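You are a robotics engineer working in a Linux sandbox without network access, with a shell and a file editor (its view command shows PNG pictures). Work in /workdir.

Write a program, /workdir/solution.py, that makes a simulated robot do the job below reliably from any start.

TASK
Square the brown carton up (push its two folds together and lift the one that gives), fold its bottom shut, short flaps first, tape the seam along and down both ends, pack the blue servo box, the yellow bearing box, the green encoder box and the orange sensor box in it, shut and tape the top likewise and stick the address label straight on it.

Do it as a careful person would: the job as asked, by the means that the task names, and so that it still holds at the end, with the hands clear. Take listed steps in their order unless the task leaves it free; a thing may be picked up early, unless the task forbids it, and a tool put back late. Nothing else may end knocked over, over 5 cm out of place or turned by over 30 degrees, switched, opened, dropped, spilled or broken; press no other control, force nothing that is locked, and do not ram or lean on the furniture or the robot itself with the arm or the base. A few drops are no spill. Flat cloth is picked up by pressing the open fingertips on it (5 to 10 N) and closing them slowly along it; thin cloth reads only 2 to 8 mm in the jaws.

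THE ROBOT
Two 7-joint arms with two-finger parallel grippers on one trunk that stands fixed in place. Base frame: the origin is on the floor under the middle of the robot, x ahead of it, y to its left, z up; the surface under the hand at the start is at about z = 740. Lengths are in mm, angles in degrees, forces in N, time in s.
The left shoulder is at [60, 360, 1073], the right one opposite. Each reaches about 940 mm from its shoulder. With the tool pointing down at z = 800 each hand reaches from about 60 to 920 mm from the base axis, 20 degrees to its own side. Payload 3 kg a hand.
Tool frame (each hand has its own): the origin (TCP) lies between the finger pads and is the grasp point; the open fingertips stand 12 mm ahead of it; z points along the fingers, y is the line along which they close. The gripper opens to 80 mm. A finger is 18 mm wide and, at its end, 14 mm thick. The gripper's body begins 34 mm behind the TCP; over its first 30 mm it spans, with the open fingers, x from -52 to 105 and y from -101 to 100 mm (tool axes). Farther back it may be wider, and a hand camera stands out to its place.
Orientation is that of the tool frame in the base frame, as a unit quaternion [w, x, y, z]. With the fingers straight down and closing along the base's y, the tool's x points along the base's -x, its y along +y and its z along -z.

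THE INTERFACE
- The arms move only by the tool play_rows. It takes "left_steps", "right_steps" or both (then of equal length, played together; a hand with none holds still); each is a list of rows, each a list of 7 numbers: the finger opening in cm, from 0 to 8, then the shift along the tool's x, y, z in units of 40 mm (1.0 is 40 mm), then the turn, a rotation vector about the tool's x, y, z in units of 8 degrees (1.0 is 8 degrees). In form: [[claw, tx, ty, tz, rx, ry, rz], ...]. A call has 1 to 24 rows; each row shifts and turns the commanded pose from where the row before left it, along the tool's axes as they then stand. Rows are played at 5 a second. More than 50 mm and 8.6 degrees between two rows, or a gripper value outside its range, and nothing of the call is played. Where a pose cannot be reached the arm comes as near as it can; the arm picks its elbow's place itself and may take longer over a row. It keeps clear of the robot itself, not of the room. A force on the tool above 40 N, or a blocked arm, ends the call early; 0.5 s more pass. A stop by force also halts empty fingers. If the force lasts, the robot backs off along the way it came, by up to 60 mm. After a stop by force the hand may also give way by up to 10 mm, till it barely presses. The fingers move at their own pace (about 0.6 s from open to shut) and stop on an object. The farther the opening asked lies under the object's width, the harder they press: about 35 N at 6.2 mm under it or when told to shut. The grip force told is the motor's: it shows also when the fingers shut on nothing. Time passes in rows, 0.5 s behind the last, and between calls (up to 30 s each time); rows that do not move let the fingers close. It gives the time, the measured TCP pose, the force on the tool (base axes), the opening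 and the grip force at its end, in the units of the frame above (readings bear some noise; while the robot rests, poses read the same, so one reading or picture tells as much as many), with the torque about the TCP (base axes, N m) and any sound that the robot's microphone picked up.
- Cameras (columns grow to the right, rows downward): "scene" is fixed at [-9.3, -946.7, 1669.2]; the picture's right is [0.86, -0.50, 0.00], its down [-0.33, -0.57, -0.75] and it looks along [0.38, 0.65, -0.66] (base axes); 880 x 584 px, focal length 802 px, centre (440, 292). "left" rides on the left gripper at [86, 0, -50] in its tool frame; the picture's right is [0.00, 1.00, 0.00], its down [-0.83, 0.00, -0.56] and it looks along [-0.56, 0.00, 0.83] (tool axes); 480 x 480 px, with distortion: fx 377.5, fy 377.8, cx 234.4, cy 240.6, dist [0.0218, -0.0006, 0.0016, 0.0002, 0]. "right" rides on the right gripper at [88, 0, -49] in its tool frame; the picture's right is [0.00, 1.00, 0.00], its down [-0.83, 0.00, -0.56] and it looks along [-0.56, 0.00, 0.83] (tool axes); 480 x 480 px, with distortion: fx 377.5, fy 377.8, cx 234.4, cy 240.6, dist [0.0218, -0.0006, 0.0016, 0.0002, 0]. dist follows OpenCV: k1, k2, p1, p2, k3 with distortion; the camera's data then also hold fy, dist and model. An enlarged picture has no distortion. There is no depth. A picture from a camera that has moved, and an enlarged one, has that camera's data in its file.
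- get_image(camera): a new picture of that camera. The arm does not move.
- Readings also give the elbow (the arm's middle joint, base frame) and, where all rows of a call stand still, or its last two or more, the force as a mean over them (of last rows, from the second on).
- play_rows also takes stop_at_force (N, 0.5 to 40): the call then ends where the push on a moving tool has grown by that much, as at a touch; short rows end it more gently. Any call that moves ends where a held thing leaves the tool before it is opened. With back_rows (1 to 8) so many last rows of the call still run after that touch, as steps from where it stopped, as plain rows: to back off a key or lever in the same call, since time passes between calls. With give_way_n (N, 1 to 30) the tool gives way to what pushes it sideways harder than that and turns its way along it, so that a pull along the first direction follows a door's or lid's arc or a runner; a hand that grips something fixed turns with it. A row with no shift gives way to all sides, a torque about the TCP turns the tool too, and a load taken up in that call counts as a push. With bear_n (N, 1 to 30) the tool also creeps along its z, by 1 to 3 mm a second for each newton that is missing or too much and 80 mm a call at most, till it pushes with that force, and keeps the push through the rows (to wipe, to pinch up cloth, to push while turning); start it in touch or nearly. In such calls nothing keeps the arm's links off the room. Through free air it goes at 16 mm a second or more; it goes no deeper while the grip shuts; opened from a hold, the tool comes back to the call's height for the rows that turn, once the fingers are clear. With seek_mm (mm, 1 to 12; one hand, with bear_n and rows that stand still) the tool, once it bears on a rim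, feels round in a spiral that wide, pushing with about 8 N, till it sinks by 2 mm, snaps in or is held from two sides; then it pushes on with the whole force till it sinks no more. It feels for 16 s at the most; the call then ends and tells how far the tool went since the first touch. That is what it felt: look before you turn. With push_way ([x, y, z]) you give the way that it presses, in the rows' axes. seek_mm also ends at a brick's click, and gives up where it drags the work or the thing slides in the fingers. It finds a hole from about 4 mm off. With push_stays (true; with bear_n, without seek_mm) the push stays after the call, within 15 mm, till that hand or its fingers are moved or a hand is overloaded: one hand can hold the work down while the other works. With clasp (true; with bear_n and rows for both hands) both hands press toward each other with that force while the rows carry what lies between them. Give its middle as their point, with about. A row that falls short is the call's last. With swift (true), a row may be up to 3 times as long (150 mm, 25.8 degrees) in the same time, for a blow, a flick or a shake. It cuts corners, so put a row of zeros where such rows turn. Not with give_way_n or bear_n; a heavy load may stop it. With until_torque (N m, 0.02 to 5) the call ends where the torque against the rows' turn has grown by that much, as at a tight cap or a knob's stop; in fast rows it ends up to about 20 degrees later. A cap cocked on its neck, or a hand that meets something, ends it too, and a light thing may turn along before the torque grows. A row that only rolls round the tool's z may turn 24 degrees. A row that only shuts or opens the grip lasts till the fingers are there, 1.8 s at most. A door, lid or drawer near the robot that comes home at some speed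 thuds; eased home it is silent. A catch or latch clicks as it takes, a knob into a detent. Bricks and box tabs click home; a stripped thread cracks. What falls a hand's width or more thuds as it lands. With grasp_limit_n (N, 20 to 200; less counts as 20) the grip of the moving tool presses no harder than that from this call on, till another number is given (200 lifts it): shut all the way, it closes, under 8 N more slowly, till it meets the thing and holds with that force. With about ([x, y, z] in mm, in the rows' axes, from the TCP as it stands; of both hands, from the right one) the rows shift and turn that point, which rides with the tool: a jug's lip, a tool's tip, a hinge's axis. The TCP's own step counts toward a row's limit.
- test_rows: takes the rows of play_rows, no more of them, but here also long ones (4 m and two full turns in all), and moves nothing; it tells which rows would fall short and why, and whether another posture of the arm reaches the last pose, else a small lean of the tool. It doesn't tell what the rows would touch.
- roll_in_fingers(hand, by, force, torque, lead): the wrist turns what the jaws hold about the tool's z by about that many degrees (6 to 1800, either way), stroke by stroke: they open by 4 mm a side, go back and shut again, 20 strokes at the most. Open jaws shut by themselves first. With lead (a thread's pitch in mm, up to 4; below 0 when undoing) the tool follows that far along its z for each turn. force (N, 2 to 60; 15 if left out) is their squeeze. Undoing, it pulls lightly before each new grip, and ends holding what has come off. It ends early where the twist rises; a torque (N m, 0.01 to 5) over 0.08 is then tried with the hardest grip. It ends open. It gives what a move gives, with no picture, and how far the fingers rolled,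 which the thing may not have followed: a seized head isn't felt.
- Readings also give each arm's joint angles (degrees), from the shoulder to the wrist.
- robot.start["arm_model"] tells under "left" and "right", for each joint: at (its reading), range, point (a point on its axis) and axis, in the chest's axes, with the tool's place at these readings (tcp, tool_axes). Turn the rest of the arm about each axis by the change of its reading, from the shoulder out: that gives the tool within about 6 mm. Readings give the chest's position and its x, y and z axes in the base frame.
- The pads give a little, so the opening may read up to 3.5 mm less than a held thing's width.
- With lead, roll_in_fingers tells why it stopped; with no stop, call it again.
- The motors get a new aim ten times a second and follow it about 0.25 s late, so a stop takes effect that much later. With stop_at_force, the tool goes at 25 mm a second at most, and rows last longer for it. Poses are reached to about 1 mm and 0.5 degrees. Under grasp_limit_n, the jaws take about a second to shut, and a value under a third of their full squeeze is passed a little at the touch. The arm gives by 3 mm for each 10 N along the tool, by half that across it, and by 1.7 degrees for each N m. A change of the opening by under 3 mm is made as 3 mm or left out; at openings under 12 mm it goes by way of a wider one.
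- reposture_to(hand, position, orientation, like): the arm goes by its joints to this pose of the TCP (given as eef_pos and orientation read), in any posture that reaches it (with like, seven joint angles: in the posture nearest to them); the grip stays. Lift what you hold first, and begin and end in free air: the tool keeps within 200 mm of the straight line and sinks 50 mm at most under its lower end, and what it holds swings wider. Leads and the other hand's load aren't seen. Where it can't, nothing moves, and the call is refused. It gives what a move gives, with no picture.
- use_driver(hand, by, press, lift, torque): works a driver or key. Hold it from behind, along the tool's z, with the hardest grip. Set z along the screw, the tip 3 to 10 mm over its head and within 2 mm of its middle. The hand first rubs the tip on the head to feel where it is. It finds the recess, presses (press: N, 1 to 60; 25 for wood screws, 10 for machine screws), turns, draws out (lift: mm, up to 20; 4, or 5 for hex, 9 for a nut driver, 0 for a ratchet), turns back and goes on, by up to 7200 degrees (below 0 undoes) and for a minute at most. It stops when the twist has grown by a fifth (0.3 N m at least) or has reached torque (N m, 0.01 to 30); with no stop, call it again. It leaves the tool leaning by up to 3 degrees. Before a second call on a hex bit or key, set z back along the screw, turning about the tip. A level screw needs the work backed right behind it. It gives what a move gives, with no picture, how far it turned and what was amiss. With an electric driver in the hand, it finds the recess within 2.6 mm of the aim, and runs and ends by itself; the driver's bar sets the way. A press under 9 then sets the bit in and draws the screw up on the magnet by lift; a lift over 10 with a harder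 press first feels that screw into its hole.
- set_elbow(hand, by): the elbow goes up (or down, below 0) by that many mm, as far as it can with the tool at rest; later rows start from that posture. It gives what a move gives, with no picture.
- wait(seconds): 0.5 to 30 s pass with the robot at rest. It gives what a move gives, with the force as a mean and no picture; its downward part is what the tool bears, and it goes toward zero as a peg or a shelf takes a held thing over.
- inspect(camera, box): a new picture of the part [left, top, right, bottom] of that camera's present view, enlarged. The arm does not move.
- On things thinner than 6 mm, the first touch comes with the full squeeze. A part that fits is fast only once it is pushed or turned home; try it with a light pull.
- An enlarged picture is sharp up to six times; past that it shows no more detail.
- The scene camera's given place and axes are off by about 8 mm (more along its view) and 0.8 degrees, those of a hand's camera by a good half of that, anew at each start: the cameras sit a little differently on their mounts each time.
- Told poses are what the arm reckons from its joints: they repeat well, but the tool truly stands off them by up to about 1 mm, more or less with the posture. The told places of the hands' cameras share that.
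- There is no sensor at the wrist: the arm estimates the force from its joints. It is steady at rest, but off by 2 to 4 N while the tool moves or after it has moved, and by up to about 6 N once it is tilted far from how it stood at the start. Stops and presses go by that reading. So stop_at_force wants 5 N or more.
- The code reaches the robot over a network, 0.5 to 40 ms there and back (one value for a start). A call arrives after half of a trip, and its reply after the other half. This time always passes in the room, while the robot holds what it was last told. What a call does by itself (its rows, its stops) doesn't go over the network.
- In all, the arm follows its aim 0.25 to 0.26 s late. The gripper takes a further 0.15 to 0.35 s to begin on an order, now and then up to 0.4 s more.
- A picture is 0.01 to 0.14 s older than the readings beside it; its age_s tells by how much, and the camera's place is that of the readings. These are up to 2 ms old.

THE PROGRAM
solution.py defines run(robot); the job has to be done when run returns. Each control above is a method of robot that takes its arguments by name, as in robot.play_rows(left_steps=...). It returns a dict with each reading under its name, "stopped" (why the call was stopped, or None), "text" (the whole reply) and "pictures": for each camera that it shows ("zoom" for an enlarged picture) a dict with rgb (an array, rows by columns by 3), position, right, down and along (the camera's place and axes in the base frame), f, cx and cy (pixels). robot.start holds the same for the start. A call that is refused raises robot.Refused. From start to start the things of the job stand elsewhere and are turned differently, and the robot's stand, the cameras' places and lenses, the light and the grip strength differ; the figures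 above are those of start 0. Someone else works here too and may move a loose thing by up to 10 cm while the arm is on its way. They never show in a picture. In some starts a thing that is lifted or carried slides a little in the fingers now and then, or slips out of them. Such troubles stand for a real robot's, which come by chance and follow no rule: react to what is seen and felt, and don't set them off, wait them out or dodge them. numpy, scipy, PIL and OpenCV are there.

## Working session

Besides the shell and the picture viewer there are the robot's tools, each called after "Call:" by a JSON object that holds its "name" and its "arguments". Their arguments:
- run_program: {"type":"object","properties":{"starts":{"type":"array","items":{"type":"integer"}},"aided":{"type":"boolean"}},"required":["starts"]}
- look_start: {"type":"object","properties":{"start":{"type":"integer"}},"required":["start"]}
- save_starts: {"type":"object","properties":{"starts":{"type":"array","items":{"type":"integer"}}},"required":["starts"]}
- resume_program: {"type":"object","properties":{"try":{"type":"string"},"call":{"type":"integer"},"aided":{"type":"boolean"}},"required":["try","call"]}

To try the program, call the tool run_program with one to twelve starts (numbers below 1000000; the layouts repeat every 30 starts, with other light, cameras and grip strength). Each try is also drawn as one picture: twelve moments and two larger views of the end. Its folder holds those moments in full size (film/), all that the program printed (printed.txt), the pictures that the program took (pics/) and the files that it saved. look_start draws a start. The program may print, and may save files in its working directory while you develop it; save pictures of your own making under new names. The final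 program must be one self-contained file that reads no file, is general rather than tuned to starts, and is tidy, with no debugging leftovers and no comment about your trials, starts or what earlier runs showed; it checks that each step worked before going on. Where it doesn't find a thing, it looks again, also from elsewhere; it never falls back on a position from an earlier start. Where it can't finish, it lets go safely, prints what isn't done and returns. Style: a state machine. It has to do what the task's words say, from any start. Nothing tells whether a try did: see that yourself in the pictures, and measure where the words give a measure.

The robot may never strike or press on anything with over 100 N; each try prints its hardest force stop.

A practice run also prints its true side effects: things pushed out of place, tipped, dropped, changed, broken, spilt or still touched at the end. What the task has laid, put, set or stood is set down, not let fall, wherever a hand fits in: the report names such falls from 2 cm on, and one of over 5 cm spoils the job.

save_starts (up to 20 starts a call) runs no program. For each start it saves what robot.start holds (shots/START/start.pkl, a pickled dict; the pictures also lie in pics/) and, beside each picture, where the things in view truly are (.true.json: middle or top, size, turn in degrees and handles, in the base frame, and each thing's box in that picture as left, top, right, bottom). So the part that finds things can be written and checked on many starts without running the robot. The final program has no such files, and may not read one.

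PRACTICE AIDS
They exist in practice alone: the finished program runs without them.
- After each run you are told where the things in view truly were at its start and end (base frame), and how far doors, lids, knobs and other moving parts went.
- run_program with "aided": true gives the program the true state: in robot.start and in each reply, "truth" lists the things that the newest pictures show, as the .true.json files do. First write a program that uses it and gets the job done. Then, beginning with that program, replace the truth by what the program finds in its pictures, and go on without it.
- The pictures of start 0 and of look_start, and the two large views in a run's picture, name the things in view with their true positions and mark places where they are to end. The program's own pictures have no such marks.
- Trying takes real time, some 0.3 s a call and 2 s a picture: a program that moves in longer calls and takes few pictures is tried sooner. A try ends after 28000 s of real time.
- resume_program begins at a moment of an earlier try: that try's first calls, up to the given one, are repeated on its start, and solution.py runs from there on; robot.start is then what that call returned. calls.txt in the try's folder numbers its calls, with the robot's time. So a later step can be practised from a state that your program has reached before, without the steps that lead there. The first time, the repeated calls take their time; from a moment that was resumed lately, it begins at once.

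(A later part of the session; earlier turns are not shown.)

```bash
cd /workdir && cat src/job.py
```

```text
# ---------------------------------------------------------------- the job

FLAT_STATION = (440, -210, -90)
BOTTOM_STATION = (440, -213, 90)
TAPE_STATION = (452, -178, 32)
PACK_STATION = (440, -205, 0)
ROLLER = vec(235, -34, 0)     # the gun's roller, from the middle of its handle; x runs along the handle
GUN_GRIP = (vec(35, 0, 0), tilted(-X, -10))
SIGN = {"left": 1, "right": -1}
PARK = {"left": (vec(400, 450, 1120), down(0)), "right": (vec(430, -520, 1120), down(0))}


class Job:
    """A state machine. Each state looks; it passes on if its aim is met, else it acts and looks again."""

    TRIES = 4

    def __init__(self, robot):
        self.arms = Arms(robot)
        self.mounts = {hand: np.zeros(6) for hand in HANDS}
        self.carton = Carton("lying", *FLAT_STATION, shear=2)
        self.fresh = False
        self.end = "bottom"
        self.packed = {}
        self.gun_home = None

    def run(self):
        state, tries = "calibrate", {}
        while state != "done":
            self.enter(state)
            try:
                following = getattr(self, state)()
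            except Trouble as trouble:
                print(f"{state}: {trouble}")
                self.recover()
                following = state
            if following == state:
                self.fresh = False
                key = (state, self.end, len(self.packed))
                tries[key] = tries.get(key, 0) + 1
                if tries[key] > self.TRIES:
                    print(f"Not done: '{state}' ({self.end} of the carton) and all that follows it.")
                    break
            state = following
        self.recover()

    def enter(self, state):
        pass

    def recover(self):
        self.fresh = False
        for hand in HANDS:
            p, r = self.arms.aim[hand]
            self.arms.go(hand, (at_height(p, max(p[2], 1060)), r), step=20)

    # ------------------------------------------------------------ looking

    def view(self, hand):
        return View(self.arms.picture(hand), self.mounts[hand])

    def look(self, hand, eye, target, yaw=None):
        self.arms.go(hand, looking(eye, target, yaw), rest=1)
        return self.view(hand)

    def park(self, hand):
        self.arms.go(hand, PARK[hand])
        self.arms.settle(hand, PARK[hand])

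    def see_carton(self, *others):
        """Looks at the carton from both sides. It is expected as self.carton or as one of the others."""
        if not self.fresh:
            middle = self.carton.centre
            eye_z = max(1160, middle[2] + 350)
            for hand in HANDS:
                self.arms.settle(hand, looking(at_height(middle, eye_z) + vec(-70, 290, 0) * SIGN[hand], middle))
            seen = find_carton([self.view(hand) for hand in HANDS], [self.carton, *others])
            if seen is None:
                raise Trouble("the carton is not to be seen")
            self.carton, self.fresh = seen, True
        return self.carton

    def calibrate(self):
        self.arms.both(lambda h: (at_height(self.arms.aim[h][0] - X * 30, 1100), down(0)), [()])
        self.arms.both(PARK.get, [()])
        spot, views = vec(440, 120, 770), []
        for hand in HANDS:
            s = SIGN[hand]
            for eye, yaw in ((vec(400, 120, 1120), 0), (vec(470, 120 + s * 110, 1080), -80 * s),
                             (vec(290, 120 + s * 40, 1030), -10 * s), (vec(470, 120 - s * 60, 1150), 70 * s)):
                views.append((hand, self.look(hand, eye, spot, yaw)))
            self.park(hand)
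        self.mounts, agreeing = mount_errors(views)
        return "slide_flat" if agreeing > 200 else "calibrate"

    # ------------------------------------------------------------ squaring up

    def slide_flat(self):
        """Drags the flat carton under the open fingertips to where both hands have room."""
        carton = self.see_carton()
        if carton.near(FLAT_STATION, 12, 5):
            return "square"
        x, y, heading = FLAT_STATION
        press, start = TABLE + 22, down(carton.heading + 90)
        self.arms.go("right", (at_height(carton.centre, press + 40), start, 80))
        self.arms.go("right", (at_height(carton.centre, press + 10), start), step=15)
        self.arms.go("right", (at_height(carton.centre, press), start), step=2.5)
        self.arms.go("right", (vec(x, y, press), down(heading + 90)), step=10, turn=3)
        self.arms.shift("right", Z * 100)
        self.carton = replace(carton, x=x, y=y, heading=heading)
        return "slide_flat"

    def square(self):
        """Squeezes the folds till the right one lifts, and bends the walls past square so that they stay."""
        carton = self.see_carton()
        if carton.shear > 83:
            return "stand_bottom_up"
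        arms, u = self.arms, way(carton.heading)

        def travel(shear):
            """The left fingers' lean and travel, and the left fold's: the hand's body nudges the rising wall."""
            lean, slide = np.interp(shear, [50, 75], [0, 14]), np.interp(shear, [20, 70], [0, 95])
            nudge = max(43 * cosd(lean) - z * sind(lean) - (z * cosd(lean) + 43 * sind(lean)) * cosd(shear) / sind(shear)
                        for z in (69, 107))
            return lean, slide, slide + max(nudge, 0)

        first = max(carton.shear, 2)
        origin = at_height(carton.centre, TABLE) - u * (110 + 80 * cosd(first) + travel(first)[2])

        def pushing(hand, shear, gap=None, lift=0):
            lean, slide, fold = travel(shear)
            squeeze = np.interp(shear, [8, 20, 40], [19, 10, 5]) if gap is None else -gap
            if hand == "left":
                point = origin + u * (slide + 0.6 * squeeze) + Z * (2.5 + 20 * sind(lean) + lift)
                return (*placed(point, tilted(-u, -lean), TIP_FAR_EDGE), 60)
            point = origin + u * (220 + fold + 160 * cosd(shear) - 0.4 * squeeze) + Z * (6.4 + 160 * sind(shear) + lift)
            return (*placed(point, tilted(u, np.interp(shear, [30, 90], [8, 48])), vec(-9, 0, 2)), 60)

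        arms.settle("right", pushing("right", first, 25, 250), [-30, 0, 30, 150, 60, 40, -120])
        arms.both(pushing, [(first, 25, 70)])
        arms.both(pushing, [(first, 25, 12)], step=20)
        arms.trim()
        arms.both(pushing, [(first, 5)], step=6)
        arms.both(pushing, [(first,)], step=10, rest=1)
        for shears in ((4, 6, 8, 12, 20), (30, 40, 50, 60, 70, 80, 90, 97)):
            if shears[-1] > first:
                arms.both(pushing, [(s,) for s in shears if s > first], step=10, turn=4, rest=1)
            if np.linalg.norm(arms.force("right")) > 22:
                arms.both(pushing, [(s,) for s in shears[::-1]] + [(first, 25)], step=10)
                raise Trouble("the fold did not give")
        p, r = arms.aim["left"]
        arms.go("left", (p - u * 30 + Z * 10, r), (p - u * 90 + Z * 170, r), (vec(450, 130, 1050), r))
        p, r = arms.aim["right"]

        def arc(shear):
            return p + 160 * (u * (cosd(shear) - cosd(101)) + Z * (sind(shear) - sind(101))), r

        arms.go("right", *map(arc, (110, 120, 128, 134, 137)), step=12, rest=2)
        arms.wait(8)
        arms.go("right", *map(arc, (128, 120, 110, 100, 93)), step=12, rest=1)
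        arms.shift("right", u * 15 + Z * 60)
        x, y, _ = origin + u * (110 + travel(97)[2])
        self.carton = replace(carton, x=x, y=y, shear=90)
        return "square"

    # ------------------------------------------------------------ moving the carton

    def clasp_and_turn(self, start, goal, axes, contact, turn, hands, height):
        """Takes the carton between the fingertips of both hands, lifts it, turns it and sets it down.

        axes: the heading from the right hand to the left one, at the start and at the end.
        contact: how far ahead of the carton's middle and above it the fingertips press.
        turn: about the line between the hands; above 0, the top goes away from the robot.
        hands: half their distance, their tilt, their roll at the start and their opening.
        height: that of the carton's middle, by how much of the turn is done.
        """
        half, tilt, roll, opening = hands

        def clasping(hand, done, z, gap=0):
            axis = way(axes[0] + (axes[1] - axes[0]) * done)
            inward, swing = -SIGN[hand] * axis, rot(axis, turn * done)
            middle = at_height(start.centre + (goal.centre - start.centre) * done, z)
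            middle += swing @ (np.cross(axis, Z) * contact[0] + Z * contact[1])
            r = swing @ rot(axis, roll) @ frame(inward * cosd(tilt) - Z * sind(tilt), Z)
            return (*placed(middle - inward * (half + gap), r, TIP_CAMERA_EDGE), opening)

        arms, z0, z1 = self.arms, start.centre[2], goal.centre[2]
        for hand in HANDS:
            arms.settle(hand, clasping(hand, 0, z0 + 190, 50), [0, 10, 10 * SIGN[hand], 135, 95 * SIGN[hand], 85, roll])
        arms.both(clasping, [(0, z0 + 60, 25), (0, z0, 14)])
        arms.both(clasping, [(0, z0)], step=6, rest=2)
        self.carton = goal
        arms.both(clasping, [(done, height(done)) for done in np.linspace(0, 1, 13)], step=10, turn=3)
        arms.both(clasping, [(1, z1)], step=5, rest=2)
        arms.both(clasping, [(1, z1, 11)], step=5, rest=1)
        arms.both(clasping, [(1, z1 + 40, 13), (1, z1 + 180, 60)])

    def stand_bottom_up(self):
        carton = self.see_carton()
        if carton.stance == "bottom up":
            return "fold_short_flaps"
        self.clasp_and_turn(carton, Carton("bottom up", *BOTTOM_STATION), (carton.heading + 180, 90), (-22, 48), 90,
                            (109.5, 0, -15, 26), lambda done: np.interp(done, [0, 0.08, 0.92, 1], [853, 910, 910, 900]))
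        return "stand_bottom_up"

    def stand_upright(self):
        """Turns the carton over in two quarter turns, by way of its end."""
        carton = self.see_carton()
        if carton.stance == "upright":
            return "spread_long_flaps"
        x, y, heading = PACK_STATION
        axes = (carton.heading + 90, heading + 90)
        if carton.stance == "bottom up":
            self.clasp_and_turn(carton, Carton("on end", x - 10, y, heading), axes, (30, 15), -90, (78.5, 10, 70, 50),
                                lambda done: TABLE + 12 + 131 * cosd(90 * done) + 114 * sind(90 * done))
        else:
            self.clasp_and_turn(carton, Carton("upright", x, y, heading), axes, (30, 25), -90, (78.5, 10, 70, 30),
                                lambda done: TABLE + 12 + 114 * cosd(90 * done) + 53 * sind(90 * done))
        return "stand_upright"

    def steer(self):
        """Slides the carton to the taping place by a flap that still stands straight."""
        carton = self.see_carton()
        if carton.near(TAPE_STATION, 12, 4):
            return "fold_long_flaps" if self.end == "bottom" else "fold_short_flaps"
        x, y, heading = TAPE_STATION
        side, radius, rim = (-90, SIDE, LONG_HINGE + 81) if self.end == "bottom" else (0, END, SHORT_HINGE + 80)

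        def pinching(done, lift=0):
            now = carton.heading + (heading - carton.heading) * done + side
            middle = carton.centre + vec(x - carton.x, y - carton.y, 0) * done
            return middle + way(now) * radius + Z * (rim - 14 + lift), down(now + 90)

        self.arms.go("right", (*pinching(0, 60), 50))
        self.arms.go("right", pinching(0), step=20)
        self.arms.grip("right", 0)
        self.arms.go("right", *map(pinching, np.linspace(0, 1, 8)), step=9, turn=3, rest=2)
        self.arms.grip("right", 50)
        self.arms.shift("right", Z * 70)
        self.carton = replace(carton, x=x, y=y, heading=heading)
        return "steer"

    # ------------------------------------------------------------ flaps

    def fold_short_flaps(self):
        """Bends the short flaps well past shut, so that they spring back no further than that."""
        carton = self.see_carton()
        standing = [i for i in (0, 1) if carton.flaps[i] < 82]
        if not standing:
            return "steer" if self.end == "bottom" else "fold_long_flaps"
        flaps = list(carton.flaps)
        if self.end == "bottom":
            self.push_both_short_flaps(carton)
            flaps[:2] = 88, 88
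        else:
            self.push_short_flap(carton, (1, -1)[standing[0]])
            flaps[standing[0]] = 88
        self.carton = replace(carton, flaps=tuple(flaps))
        return "fold_short_flaps"

    def push_both_short_flaps(self, carton):
        """The empty carton would slide from one hand, so both push, each with its inner finger."""
        def pushing(hand, inward, up):
            return carton.point(SIGN[hand] * (164 - inward), 0, SHORT_HINGE + 12 + up), down(carton.heading - 90), 80

        self.arms.both(pushing, [(-30, 120), (-15, 50)])
        self.arms.both(pushing, [(10, 48), (28, 30), (34, 4), (30, -25)], step=10, rest=1)
        self.arms.wait(6)
        self.arms.both(pushing, [(25, 10), (10, 30), (-10, 50)], step=10)
        self.arms.both(pushing, [(-20, 110)])

    def push_short_flap(self, carton, end):
        r = tilted(way(carton.heading + 90), 10)

        def pushing(inward, up):
            return (*placed(carton.point(end * (END - inward), 0, SHORT_HINGE + up), r, TIP_FAR_EDGE), 0)

        self.arms.go("right", PARK["right"])
        self.arms.go("left", pushing(-35, 140), pushing(-25, 72))
        path = [(-14, 72), (5, 70), (28, 58), (46, 32), (54, 4), (52, -15), (40, -36)]
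        self.arms.go("left", *[pushing(*point) for point in path], step=10, rest=1)
        self.arms.wait(5)
        self.arms.go("left", *[pushing(*point) for point in ((49, -24), (56, -8), (58, 10))], step=12)
        self.arms.go("left", pushing(58, 140))

    def fold_long_flaps(self):
        """Presses both long flaps shut for a while; they spring back about half way."""
        carton = self.see_carton()
        if min(carton.flaps[2:]) > 36:
            return "tape"
        lean = 22

        def pushing(hand, radius, angle, gap=2, back=0):
            out = way(carton.heading + 90) * SIGN[hand]

            def ray(a):
                return Z * cosd(a) - out * sind(a)

            reach = ray(angle) * radius if angle >= -lean else ray(angle) * 81 - ray(-lean) * (81 - radius)
            point = carton.point(0, SIDE * SIGN[hand], LONG_HINGE) + reach + gap * ray(angle - 90) + back * ray(-lean)
            return (*placed(point, tilted(out, -lean), TIP_FAR_EDGE if angle < 68 else TIP_CAMERA_EDGE), 70)

        first = min(carton.flaps[2:]) - 16
        self.arms.both(pushing, [(62, first, 2, 100)])
        self.arms.both(pushing, [(62, first)], step=20)
        angles = [a for a in (-55, -40, -22, 0, 15, 30, 45, 60, 75, 90) if a > first + 6]
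        path = [(np.interp(a, [0, 60, 75, 90], [62, 48, 34, 30]), a) for a in angles]
        self.arms.both(pushing, path + [(30, 90, -4)], step=10, rest=1)
        self.arms.wait(4)
        self.arms.both(pushing, [(35, 70), (50, 45), (60, 20, 10), (60, 0, 20, 80)], step=15)
        self.carton = replace(carton, flaps=(88, 88, 50, 50))
        return "fold_long_flaps"

    def spread_long_flaps(self):
        """Bends the long flaps outward, which makes room for a hand in the carton."""
        carton = self.see_carton()
        if max(carton.flaps[2:]) < -42:
            return "pack"

        def pushing(hand, radius, angle, gap=1.5):
            out = way(carton.heading + 90) * SIGN[hand]
            point = carton.point(0, SIGN[hand] * (SIDE + radius * sind(angle) - gap * cosd(angle)),
                                 LONG_HINGE + radius * cosd(angle) + gap * sind(angle))
            return (*placed(point, tilted(out, -15), TIP_CAMERA_EDGE if angle < 50 else TIP_FAR_EDGE), 70)

        self.arms.both(pushing, [(140, 0, 16), (60, 0, 16)])
        self.arms.both(pushing, [(60, angle) for angle in (0, 15, 30, 45, 60, 75, 92)], step=10, rest=1)
        self.arms.wait(3)
        self.arms.both(pushing, [(60, 65), (60, 40), (70, 20, 10), (130, 0, 0)], step=15)
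        self.carton = replace(carton, flaps=(0, 0, -52, -52))
        return "spread_long_flaps"

    # ------------------------------------------------------------ taping

    def tape(self):
        carton = self.see_carton()
        if min(carton.flaps[2:]) > 80:
            if self.end == "top":
                return "label"
            self.end = "top"
            return "stand_upright"
        self.take_gun()
        self.run_gun(carton)
        self.put_gun()
        self.carton = replace(carton, flaps=(90, 90, 90, 90))
        return "tape"

    def at_gun(self, handle, heading, lift=0):
        axes = rot(Z, heading)
        return handle + axes @ GUN_GRIP[0] + Z * lift, axes @ GUN_GRIP[1]

    def take_gun(self):
        gun = find_gun(self.look("right", vec(360, -530, 1120), vec(430, -530, 770), 0))
        self.gun_home = self.gun_home or gun
        self.arms.settle("right", self.at_gun(*gun, 220), [-45, 0, 35, 150, 60, 40, -70])
        self.arms.go("right", (*self.at_gun(*gun, 45), 60))
        self.arms.go("right", self.at_gun(*gun), step=15)
        self.arms.grip("right", 0)
        self.arms.shift("right", Z * 300, step=30)
        self.view("right")

    def put_gun(self):
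        p, r = self.at_gun(*self.gun_home)
        self.arms.go("right", (p + vec(60, 30, 300), r), (p + Z * 30, r))
        self.arms.go("right", (p + Z * 0.5, r), step=8, rest=1)
        self.arms.grip("right", 60)
        self.arms.shift("right", Z * 250)

    def run_gun(self, carton):
        """Rolls the tape up the far end, along the seam and down the near end, while the left hand holds the flaps."""
        arms, lid = self.arms, carton.point(0, 0, LID)
        toward, left = -way(carton.heading), way(carton.heading + 90)

        def rolling(along, up, lean, aside=0):
            shaft = -Z * cosd(lean) - toward * sind(lean)
            axes = frame(-left, shaft)
            return lid + toward * along + Z * up - left * aside + axes @ (GUN_GRIP[0] - ROLLER), axes @ GUN_GRIP[1]

        def roll(*path, step=6):
            arms.go("right", *[rolling(*point) for point in path], step=step, turn=4, rest=1)
            self.rolled(lid, toward)

        clear = rolling(-140, 110, 10, 130)
        arms.go("right", clear)
        arms.settle("right", clear, [-35, 30, 36, 95, 57, 100, 55])
        hold, r = lid + toward * 85 + Z * 12, frame(-Z, toward)
        arms.settle("left", (hold + Z * 150 + left * 60, r), [55, 25, -15, 105, 10, 55, 80])
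        arms.go("left", (hold + Z * 110, r, 56), (hold + Z * 65, r))
        arms.go("left", (hold - Z * 4, r), step=10, rest=2)
        arms.go("right", rolling(-140, 70, 10), rolling(-138, 20, 10))
        roll((-132, -48, 10), step=15)
        roll((-119, -48, 10))
        self.view("right")
        roll((-119, -5, 10))
        roll((-119, 3, 12), (-116, 8, 18), (-110, 10, 25), (-85, 10, 25))
        arms.shift("left", Z * 30, step=10)
        hold, r = lid + left * 63, tilted(left, -32)
        arms.go("left", (hold + Z * 60 + left * 40, r, 40), placed(hold + Z * 15, r, TIP_CAMERA_EDGE))
        arms.go("left", placed(hold - Z * 4, r, TIP_CAMERA_EDGE), step=8, rest=2)
        roll((-70, 10, 25), (-35, 10, 35), (0, 10, 45), step=8)
        roll((108, 10, 45), step=8)
        roll((114, 10, 45), (120, 7, 46), (123, 3, 47), (123, -4, 47))
        roll((120, -10, 47), (118, -20, 47))
        roll((118, -60, 47))
        roll((135, -55, 45))
        arms.shift("left", Z * 40, step=15)
        arms.shift("left", Z * 100 + left * 100)
        roll((150, -40, 40), (160, 0, 30), (160, 40, 25), (160, 80, 10))

    def rolled(self, lid, toward):
        pass

    # ------------------------------------------------------------ packing

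    def pack(self):
        plan = (("blue", "right", 0, None), ("yellow", "right", 0, "blue"), ("green", "left", 180, None),
                ("orange", "left", 180, "green"))
        for name, hand, turn, under in plan:
            if name not in self.packed:
                self.pack_box(name, hand, turn, under)
                return "pack"
        return "steer"

    def pack_box(self, name, hand, turn, under):
        arms, carton = self.arms, self.carton
        self.park("left" if hand == "right" else "right")
        box = find_box([self.look(hand, vec(350, 140, 1090), vec(400, 140, 770), 0)], name)
        side = way(box.heading + 90 + turn)
        width, height = box.size[1 if turn % 180 else 0], box.size[2]
        depth = min(4, height - 28)
        grasp, r = box.centre + Z * (height / 2 - depth), tilted(side, 35)
        out = way(carton.heading + 90) * SIGN[hand]
        arms.go(hand, (grasp + Z * 60, r, width + 22))
        arms.go(hand, (grasp, r), step=12, rest=1)
        arms.grip(hand, 0, limit=25)
        arms.go(hand, (grasp + Z * 60, r), step=20)
        self.view(hand)
        column = carton.point(0, 39 * SIGN[hand], 0)
        floor = self.packed[under] if under else TABLE + (7.5 if width > 56 else 3.5)
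        r = tilted(out, 35)
        arms.go(hand, (at_height(grasp, 980), tilted(unit(side + out), 35)), (at_height(column, 980), r))
        arms.go(hand, (at_height(column, max(floor + height - depth, TABLE + 38)), r), step=12, rest=1)
        arms.grip(hand, width + 12)
        arms.go(hand, (at_height(column, 990), r), step=15)
        self.packed[name] = floor + height
        self.look(hand, carton.point(0, 20 * SIGN[hand], 330), carton.centre, -90 * SIGN[hand])

    # ------------------------------------------------------------ the label

    def label(self):
        arms, carton = self.arms, self.see_carton()
        self.park("left")
        centre, heading = find_label(self.look("right", vec(450, 100, 1080), vec(560, 110, 815), 0))

        def pinching(tip, ahead, pitch, opening=0):
            r = frame(ahead * cosd(pitch) - Z * sind(pitch), np.cross(ahead, Z))
            return placed(tip + (ahead * sind(pitch) + Z * cosd(pitch)) * opening / 2, r, TIP)

        ahead = way(heading)
        p, r = pinching(centre - ahead * 22.5 + Z * 5, ahead, 42)
        back = -r[:, 2]
        arms.go("right", (vec(450, -50, 1080), down(90)), (p + back * 60 + Z * 100, r, 40), (p + back * 40, r))
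        arms.go("right", (p, r), step=10, rest=1)
        arms.grip("right", 0)
        arms.go("right", (p + back * 10 + Z * 15, r), (p + back * 25 + Z * 40, r), (p + back * 40 + Z * 60, r), step=5)
        self.view("right")
        ahead, edge = way(carton.heading), carton.point(35, -53, LID)

        def laying(behind, up, opening=0):
            return (*pinching(edge - ahead * behind + Z * up, ahead, 70, opening), opening)

        arms.go("right", (at_height(arms.aim["right"][0], 1000), r), laying(20, 130))
        self.view("right")
        arms.go("right", laying(20, 75), step=20)
        arms.go("right", laying(19, 55), laying(30, 49), laying(40, 40), laying(48, 27), laying(53, 12), step=5, rest=1)
        arms.go("right", laying(53, 12, 20), step=5, rest=3)
        arms.go("right", laying(60, 12, 20), laying(70, 14, 20), laying(70, 60, 20), step=5)
        r = down(carton.heading + 90)
        middle = carton.point(0, -53, LID + 12)
        for opening in (0, 44):
            arms.go("right", (middle + Z * 20, r, opening), step=20, rest=2)
            arms.go("right", (middle - Z * 2.5, r), step=6, rest=2)
            arms.go("right", (middle + Z * 20, r), step=12)
        self.look("right", carton.point(0, -40, 350), carton.point(0, 0, LID), carton.heading + 90)
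        return "done"


def run(robot):
    Job(robot).run()
```

```bash
cd /workdir && cat src/sight.py src/devhead.py src/devtail.py; cat dryrun.py
```

```text
# ---------------------------------------------------------------- cameras

class View:
    """A hand camera's picture, with the camera's place put right by its mount error."""

    def __init__(self, picture, mount=np.zeros(6)):
        self.picture = picture
        self.rgb = np.asarray(picture["rgb"], np.uint8)
        self.focal = vec(picture["f"], picture.get("fy", picture["f"]))
        self.middle = vec(picture["cx"], picture["cy"])
        self.dist = vec(*picture.get("dist", [0] * 5))
        self.place(mount)

    def place(self, mount):
        told = np.column_stack([self.picture[axis] for axis in ("right", "down", "along")])
        self.axes = told @ Rotation.from_rotvec(np.radians(mount[3:])).as_matrix()
        self.eye = vec(*self.picture["position"]) + told @ mount[:3]

    def project(self, points):
        q = (points - self.eye) @ self.axes
        xy = np.clip(q[..., :2] / np.maximum(q[..., 2:], 1), -2, 2)
        k1, k2, p1, p2, _ = self.dist
        r2 = (xy * xy).sum(-1, keepdims=True)
        skew = 2 * (xy @ vec(p2, p1))[..., None]
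        return (xy * (1 + r2 * (k1 + r2 * k2) + skew) + r2 * vec(p2, p1)) * self.focal + self.middle

    def bearings(self, pixels):
        """Unit rays through pixels, in the camera's axes."""
        matrix = np.array([[self.focal[0], 0, self.middle[0]], [0, self.focal[1], self.middle[1]], [0, 0, 1]])
        xy = cv2.undistortPoints(np.array(pixels, float).reshape(-1, 1, 2), matrix, self.dist).reshape(-1, 2)
        rays = np.column_stack([xy, np.ones(len(xy))])
        return rays / np.linalg.norm(rays, axis=1, keepdims=True)

    def on_level(self, pixels, z):
        rays = self.bearings(pixels) @ self.axes.T
        return self.eye + rays * (z - self.eye[2]) / np.minimum(rays[:, 2:], -1e-3)

    def clear(self, pixels):
        """Which pixels lie in the picture and off the fingers."""
        u, v = pixels[..., 0], pixels[..., 1]
        return (u > 4) & (u < 475) & (v > 4) & (v < 475) & ((v < 335) | (abs(u - 237) < 105))


def mount_errors(views):
    """How each camera sits off its told place, from features that several views share.

    views: pairs of a hand and a View. Gives a shift and a turn in the camera's axes for each hand.
    """
    sift = cv2.SIFT_create(contrastThreshold=0.02, enable_precise_upscale=True)
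    features = []
    for _, view in views:
        keys, marks = sift.detectAndCompute(cv2.cvtColor(view.rgb, cv2.COLOR_RGB2GRAY), None)
        pixels = np.array([key.pt for key in keys])
        keep = view.clear(pixels)
        features.append((view.bearings(pixels[keep]), marks[keep]))
    pairs = []
    for i in range(len(views)):
        for j in range(i):
            found = cv2.BFMatcher().knnMatch(features[i][1], features[j][1], k=2)
            good = [a for a, b in found if a.distance < 0.75 * b.distance]
            pairs.append((i, j, features[i][0][[m.queryIdx for m in good]], features[j][0][[m.trainIdx for m in good]]))

    def misses(mounts):
        for hand, view in views:
            view.place(mounts.reshape(2, 6)[HANDS.index(hand)])
        out = []
        for i, j, rays_i, rays_j in pairs:
            a, b = views[i][1], views[j][1]
            base = unit(b.eye - a.eye)
            normal_a, normal_b = np.cross(base, rays_i @ a.axes.T), np.cross(base, rays_j @ b.axes.T)
            size = np.sqrt((normal_a ** 2).sum(1) + (normal_b ** 2).sum(1))
            out.append((normal_a * (rays_j @ b.axes.T)).sum(1) / size * a.focal[0])
        return np.concatenate(out)

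    spread = np.tile([3, 3, 3, 0.3, 0.3, 0.3], 2)
    mounts = np.zeros(12)
    for scale in (8, 3, 1, 0.6, 0.6):
        weight = 1 / (1 + (misses(mounts) / scale) ** 2)
        mounts = least_squares(lambda m: np.r_[misses(m) * weight / max(scale, 2), m / spread], mounts).x
    agreeing = int((abs(misses(mounts)) < 1).sum())
    return dict(zip(HANDS, mounts.reshape(2, 6))), agreeing


# ---------------------------------------------------------------- the things

SHORT_HINGE, LONG_HINGE, LID = 47.5, 51.0, 53.0    # heights over the middle of the walls
END, SIDE = 112.0, 82.0                            # from the middle to the short and the long walls
BOX_SIZES = {"blue": (70, 45, 40), "yellow": (52, 52, 28), "green": (62, 42, 34), "orange": (48, 48, 36)}


@dataclass
class Carton:
    """The carton as seen. stance is "lying" (flat too), "bottom up", "on end" or "upright".

    Lying, heading runs from its left fold to its right one and shear is its walls' angle.
    Standing, heading runs along the seam and flaps are the angles of the upper flaps, 0 when
    straight and 90 when shut: the short ones ahead and behind, the long ones left and right.
    """
    stance: str
    x: float
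    y: float
    heading: float
    shear: float = 90.0
    flaps: tuple = (0.0, 0.0, 0.0, 0.0)

    @property
    def centre(self):
        height = {"lying": 3 + 80 * sind(self.shear), "bottom up": 131, "on end": 114, "upright": 52.5}
        return vec(self.x, self.y, TABLE + height[self.stance])

    def point(self, ahead, left, up):
        return self.centre + way(self.heading) * ahead + way(self.heading + 90) * left + Z * up

    def near(self, station, distance, angle):
        x, y, heading = station
        return math.hypot(self.x - x, self.y - y) < distance and abs(wrap(self.heading - heading)) < angle


@dataclass
class Box:
    """A box as it lies: size runs along its heading, across it and up."""
    centre: np.ndarray
    heading: float
    size: tuple

# ======== DEV overlay (logging, dumps) ========
import builtins, pickle, time, traceback
np.set_printoptions(precision=1,suppress=True,linewidth=200)
def log(*a):
    with open('log.txt','a') as f: builtins.print(*a,file=f)
DEV=dict(n=0,tag='',truth={},calls=0,verbose=True)
def note_truth(r):
    if r.get('truth'):
        DEV['truth']={t['name'].replace('brown carton ',''):t for t in r['truth']}
def flapstate():
    t=DEV['truth']
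    return ' '.join(''.join(w[0] for w in n.split())+'=%g'%t[n]['now'] for n in sorted(t) if 'now' in t[n] and abs(t[n]['now'])>.5)
_play,_settle,_grip=Arms.play,Arms.settle,Arms.grip
def _line(s,hs,what):
    note_truth(s.reply)
    for k in s.reply:
        if 'joints allow' not in k and not k.startswith(('left_','right_','chest','hardest')) and k not in('clock','stopped','text','pictures','truth','stops so far'): log('  ??',k,str(s.reply[k])[:200])
    if s.reply['stopped']: log('  stopped:',s.reply['stopped'][:200])
    fr=traceback.extract_stack()[:-2]
    who=[f for f in fr if f.name not in('go','both','shift','play','<lambda>')][-1]
    for h in hs:
        p,R=s.pose(h)
        log('%.1f'%s.reply['clock'],'%s:%d'%(who.name,who.lineno),what+h[0],np.round(s.aim[h][0]).astype(int),'e',p-s.aim[h][0],'F',s.force(h),'op',s.opening(h),'q',np.round(s.reply[h+'_joint angles']).astype(int).tolist())
def play(s,paths,*a,**k):
    try: return _play(s,paths,*a,**k)
    finally: _line(s,paths,'')
def settle(s,h,*a,**k):
    try: return _settle(s,h,*a,**k)
    finally: _line(s,[h],'S')
def grip(s,h,*a,**k):
    try: return _grip(s,h,*a,**k)
    finally: _line(s,[h],'G')
def picture(s,hand):
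    r=s.robot.get_image(camera=hand); pic=r['pictures'][hand]; note_truth(r)
    DEV['n']+=1
    meta={k:v for k,v in pic.items() if k!='rgb'}
    with open('v%03d.pkl'%DEV['n'],'wb') as f:
        pickle.dump(dict(meta=meta,png=cv2.imencode('.png',pic['rgb'])[1].tobytes(),hand=hand,tag=DEV['tag'],truth=r.get('truth'),pose=s.pose(hand),opening=s.opening(hand),other=s.pose([h for h in HANDS if h!=hand][0])),f)
    return pic
Arms.play,Arms.settle,Arms.grip,Arms.picture=play,settle,grip,picture
USE_TRUTH=dict(carton=1,gun=1,box=1,label=1)
_view=Job.view
def view(s,hand):
    v=_view(s,hand); v.T=dict(DEV['truth']); v.n=DEV['n']; return v
Job.view=view
def enter(s,state):
    DEV['tag']='calib' if state=='calibrate' else state+'/'+s.end; log('==',state,s.end,'t=%.0f'%s.arms.reply['clock'],'heard:',s.arms.heard[-80:]); s.arms.heard=''
    with open('state%04d.pkl'%DEV['n'],'wb') as f: pickle.dump({k:(v.__dict__ if hasattr(v,'stance') else v) for k,v in s.__dict__.items() if k!='arms'}|dict(state=state,aim=s.arms.aim,jaws=s.arms.jaws,clock=s.arms.reply['clock']),f)
Job.enter=enter
def rolled(s,lid,toward):
    a=s.arms; p,R=a.pose('right'); ro=p+R@GUN_GRIP[1].T@(ROLLER-GUN_GRIP[0])-lid; F=a.force('right')
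    log('   roller %.1f %.1f'%(ro@toward,ro[2]),'F s %.1f z %.1f'%(F@toward,F[2]),'T %.2f'%(a.torque('right')@np.cross(Z,toward)),'op',a.opening('right'),'FL',a.force('left'),flapstate())
Job.rolled=rolled
def merged(views):
    T={}
    for v in views: T.update(v.T)
    return T
def true_carton(T,guess):
    P=lambda n: vec(*T[n]['pivot'])
    parts={n:t for n,t in T.items() if 'pivot' in t}
    k=T.get('brown carton')
    for end,stance in (('bottom','bottom up'),('top','upright')):
        fl={n.split()[0]:t for n,t in parts.items() if end+' flap' in n}
        zc=Carton(stance,0,0,0).centre[2]
        if len(fl)>=2 and all(abs(t['pivot'][2]-zc-49)<9 for t in fl.values()):
            pv={n:at_height(t['pivot'],0) for n,t in fl.items()}
            if 'front' in fl and 'back' in fl: c=(pv['front']+pv['back'])/2; h=heading_of(pv['front']-pv['back'])+90
            if 'left' in fl and 'right' in fl: c=(pv['left']+pv['right'])/2; h=heading_of(pv['left']-pv['right'])
            h=wrap(h-45,180)+45; ang=[90.]*4
            for n,t in fl.items():
                d=pv[n]-c; ang[int(np.argmax([d@way(h),-d@way(h),d@way(h+90),-d@way(h+90)]))]=t['now']
            return Carton(stance,c[0],c[1],h,90,tuple(ang))
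    if 'right wall' in parts and abs(T['right wall']['axis'][2])<.2:
        w=-vec(*T['right wall']['axis']); u=np.cross(w,Z); sh=T['right wall']['now']
        if abs(P('right wall')[2]-743)<6 and abs(wrap(heading_of(u)+90))<50:
            if sh<10 and 'back wall' in T: u=unit(at_height(P('back wall')-P('right wall'),0))
            c=P('right wall')+unit(u)*(80*cosd(sh)-110); return Carton('lying',c[0],c[1],heading_of(u),sh)
    if k and abs(k['centre'][2]-854)<6:
        for n in('front bottom flap','back bottom flap'):
            pass
        w=[n for n in parts if n.endswith('wall')]; a=vec(*T[w[0]]['axis']); h=wrap(heading_of(a),180); kc=vec(*k['centre']); n=way(h+90)
        c=kc+n*82*np.sign((vec(*T[w[0]]['centre'])-kc)@n); return Carton('on end',c[0],c[1],h)
    log('  no truth',{n:(t.get('pivot'),t.get('now')) for n,t in parts.items()},k)
def fmt(c): return c and '%s %.1f %.1f h%.1f s%.1f %s'%(c.stance,c.x,c.y,c.heading,c.shear,np.round(c.flaps).astype(int).tolist())
_find_carton=globals().get('find_carton')
def find_carton(views,guesses):
    T=merged(views); t=true_carton(T,guesses[0]) if T else None
    with open('c%03d.pkl'%views[-1].n,'wb') as f: pickle.dump(dict(views=[v.n for v in views],guesses=[g.__dict__ for g in guesses],truth=t and t.__dict__),f)
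    seen=_find_carton(views,guesses) if _find_carton else None
    log('  CARTON v%d'%views[-1].n,'guess',fmt(guesses[0]),'| true',fmt(t),'| seen',fmt(seen))
    return t if USE_TRUTH['carton'] else seen
def find_gun(view):
    g=view.T['red tape gun']; log('  GUN',g['centre'],g['yaw'],g['handles']); return vec(*g['centre'])-93.5*way(g['yaw'])-17.5*way(g['yaw']+90),g['yaw']
def find_box(views,name):
    t=[v for n,v in merged(views).items() if n.startswith(name)][0]; log('  BOX',name,t['centre'],t['yaw'],t['tilt']); return Box(vec(*t['centre']),t['yaw'],BOX_SIZES[name])
def find_label(view):
    t=view.T['address label']; log('  LABEL',t['centre'],t['yaw']); return vec(*t['centre']),t['yaw']+90
import dry,sys,traceback,builtins
from dry import *
PAR['lim']=.005
np.set_printoptions(precision=0,suppress=True,linewidth=200)
exec(open('src/core.py').read()+open('src/sight.py').read()+open('src/job.py').read())
LEAF=[(733,-203,-94),(737,-201,-96),(721,-183,-98),(725,-206,-74),(743,-173,-73),(732,-191,-84),(735,-181,-80),(720,-189,-85),(756,-238,-101)]
def seg(a,b,n,r): return [np.r_[a+(b-a)*t,r] for t in np.linspace(0,1,n)]
def body(h,q,op):
    p,R,P,A=fk(h,q); T=lambda *v:p+R@vec(*v)
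    arm=seg(P[1],P[3],5,62)+seg(P[3]-50*A[3],P[3]+50*A[3],2,60)+seg(P[3],P[5],7,55)+seg(P[5]-55*A[5],P[5]+55*A[5],3,52)+seg(T(0,0,-150),T(0,0,-245),3,48)
    hand=[x for z in(-54,-88) for x in seg(T(0,-80,z),T(0,80,z),7,21)]+seg(T(100,-8,-55),T(100,8,-55),2,19)+seg(T(-36,0,-72),T(-36,0,-82),2,17)
    fing=[x for s in(-1,1) for x in seg(T(0,s*(op/2+7),3),T(0,s*(op/2+12),-30),3,9)]
    return np.array(arm),np.array(hand),np.array(fing)
def boxd(S,c,R,half):
    d=np.abs((S[:,:3]-c)@R)-half; return (np.linalg.norm(np.maximum(d,0),axis=1)+np.minimum(d.max(1),0)-S[:,3]).min()
def leaf(S):
    out=[]
    for x,y,yaw in LEAF:
        u=way(yaw); w=np.cross(Z,u); e=Z*cosd(30)+w*sind(30); out.append(boxd(S,vec(x,y,740)-102*w+e*153,np.column_stack([u,e,np.cross(u,e)]),vec(210,153,1)))
    return min(out)
def cartond(S,c):
    if c.stance=='lying': return boxd(S,c.centre,rot(Z,c.heading),vec(110+80*abs(cosd(c.shear)),131,c.centre[2]-740))
    if c.stance=='on end': return boxd(S,c.centre+way(c.heading)*39,rot(Z,c.heading),vec(92,84,114))
    up=51+81*max(cosd(f) for f in c.flaps); lo=c.centre[2]-740
    return boxd(S,c.centre+Z*(up-lo)/2,rot(Z,c.heading),vec(114,84,(up+lo)/2))
robot=Dry(int(sys.argv[2]) if len(sys.argv)>2 else 1); job=Job(robot); ONLY=sys.argv[1].split(',') if len(sys.argv)>1 and sys.argv[1] else None
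job.carton=Carton('lying',400,-190,-110,2); STATE=['']
def report(hs,what,carton):
    tr=robot.trace[:]; robot.trace.clear()
    if ONLY and STATE[0] not in ONLY or not tr: return
    who=[f for f in traceback.extract_stack()[:-2] if f.name not in('go','both','shift','play','<lambda>','glide')][-1]
    for h in hs:
        o=[k for k in HANDS if k!=h][0]; m={}
        for t in tr[::2]+tr[-1:]:
            a,b,f=body(h,t[h],robot.op[h]); S=np.r_[a,b,f]; O=np.concatenate(body(o,t[o],robot.op[o])); AB=np.r_[a[5:],b]
            v=dict(lim=np.minimum(t[h]-LO,HI-t[h]).min(),arms=(np.linalg.norm(S[:,None,:3]-O[None,:,:3],axis=2)-S[:,None,3]-O[None,:,3]).min(),leaf=leaf(S),gun=boxd(AB,vec(470,-515,769),np.eye(3),vec(150,75,29)),board=boxd(AB,vec(385,135,765),np.eye(3),vec(105,120,25)),feed=boxd(AB,vec(595,120,778),np.eye(3),vec(95,100,38)),table=(AB[:,2]-AB[:,3]).min()-740,carton=cartond(S,carton))
            for k in v: m[k]=min(m.get(k,1e9),v[k])
        e=np.linalg.norm(fk(h,robot.q[h])[0]-job.arms.aim[h][0]); q=robot.q[h]
        lim=dict(lim=10,arms=30,leaf=20,gun=15,board=15,feed=15,table=15,carton=25)
        bad=' '.join('%s=%d'%(k,m[k]) for k in m if m[k]<lim[k] and (k!='carton' or what=='S' or who.name in('see_carton','look','park')))+(' ERR %.0f'%e if e>2 else '')+(' DRIFT' if abs(q[2])>62 else '')
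        if bad or ONLY: builtins.print('  %s:%d'%(who.name,who.lineno),what+h[0],job.arms.aim[h][0],'q',np.round(q).astype(int).tolist(),bad)
_p,_s=Arms.play,Arms.settle
def play(s,paths,*a,**k): r=_p(s,paths,*a,**k); report(paths,'',job.carton); return r
def settle(s,h,*a,**k): _s(s,h,*a,**k); report([h],'S',job.carton)
Arms.play,Arms.settle=play,settle
Job.view=lambda s,h:None
def enter(s,st):
    if st!=STATE[0]: builtins.print('==',st,'t=%d'%robot.t)
    STATE[0]=st
Job.enter=enter
mount_errors=lambda v:({h:np.zeros(6) for h in HANDS},999)
find_carton=lambda v,g:g[0]
find_gun=lambda v:(vec(345,-535,769),5)
SL=dict(blue=(-45,47),green=(-45,-37),orange=(49,-37),yellow=(49,48)); BY=-92
find_box=lambda v,n:Box(vec(385,135,749+BOX_SIZES[n][2]/2)+way(BY)*SL[n][0]+way(BY+90)*SL[n][1],BY,BOX_SIZES[n])
find_label=lambda v:(vec(555,110,815),0)
if __name__=='__main__':
    import os
    if os.path.exists('dry_extra.py'): exec(open('dry_extra.py').read())
    job.run(); print('t=%d'%robot.t)
```

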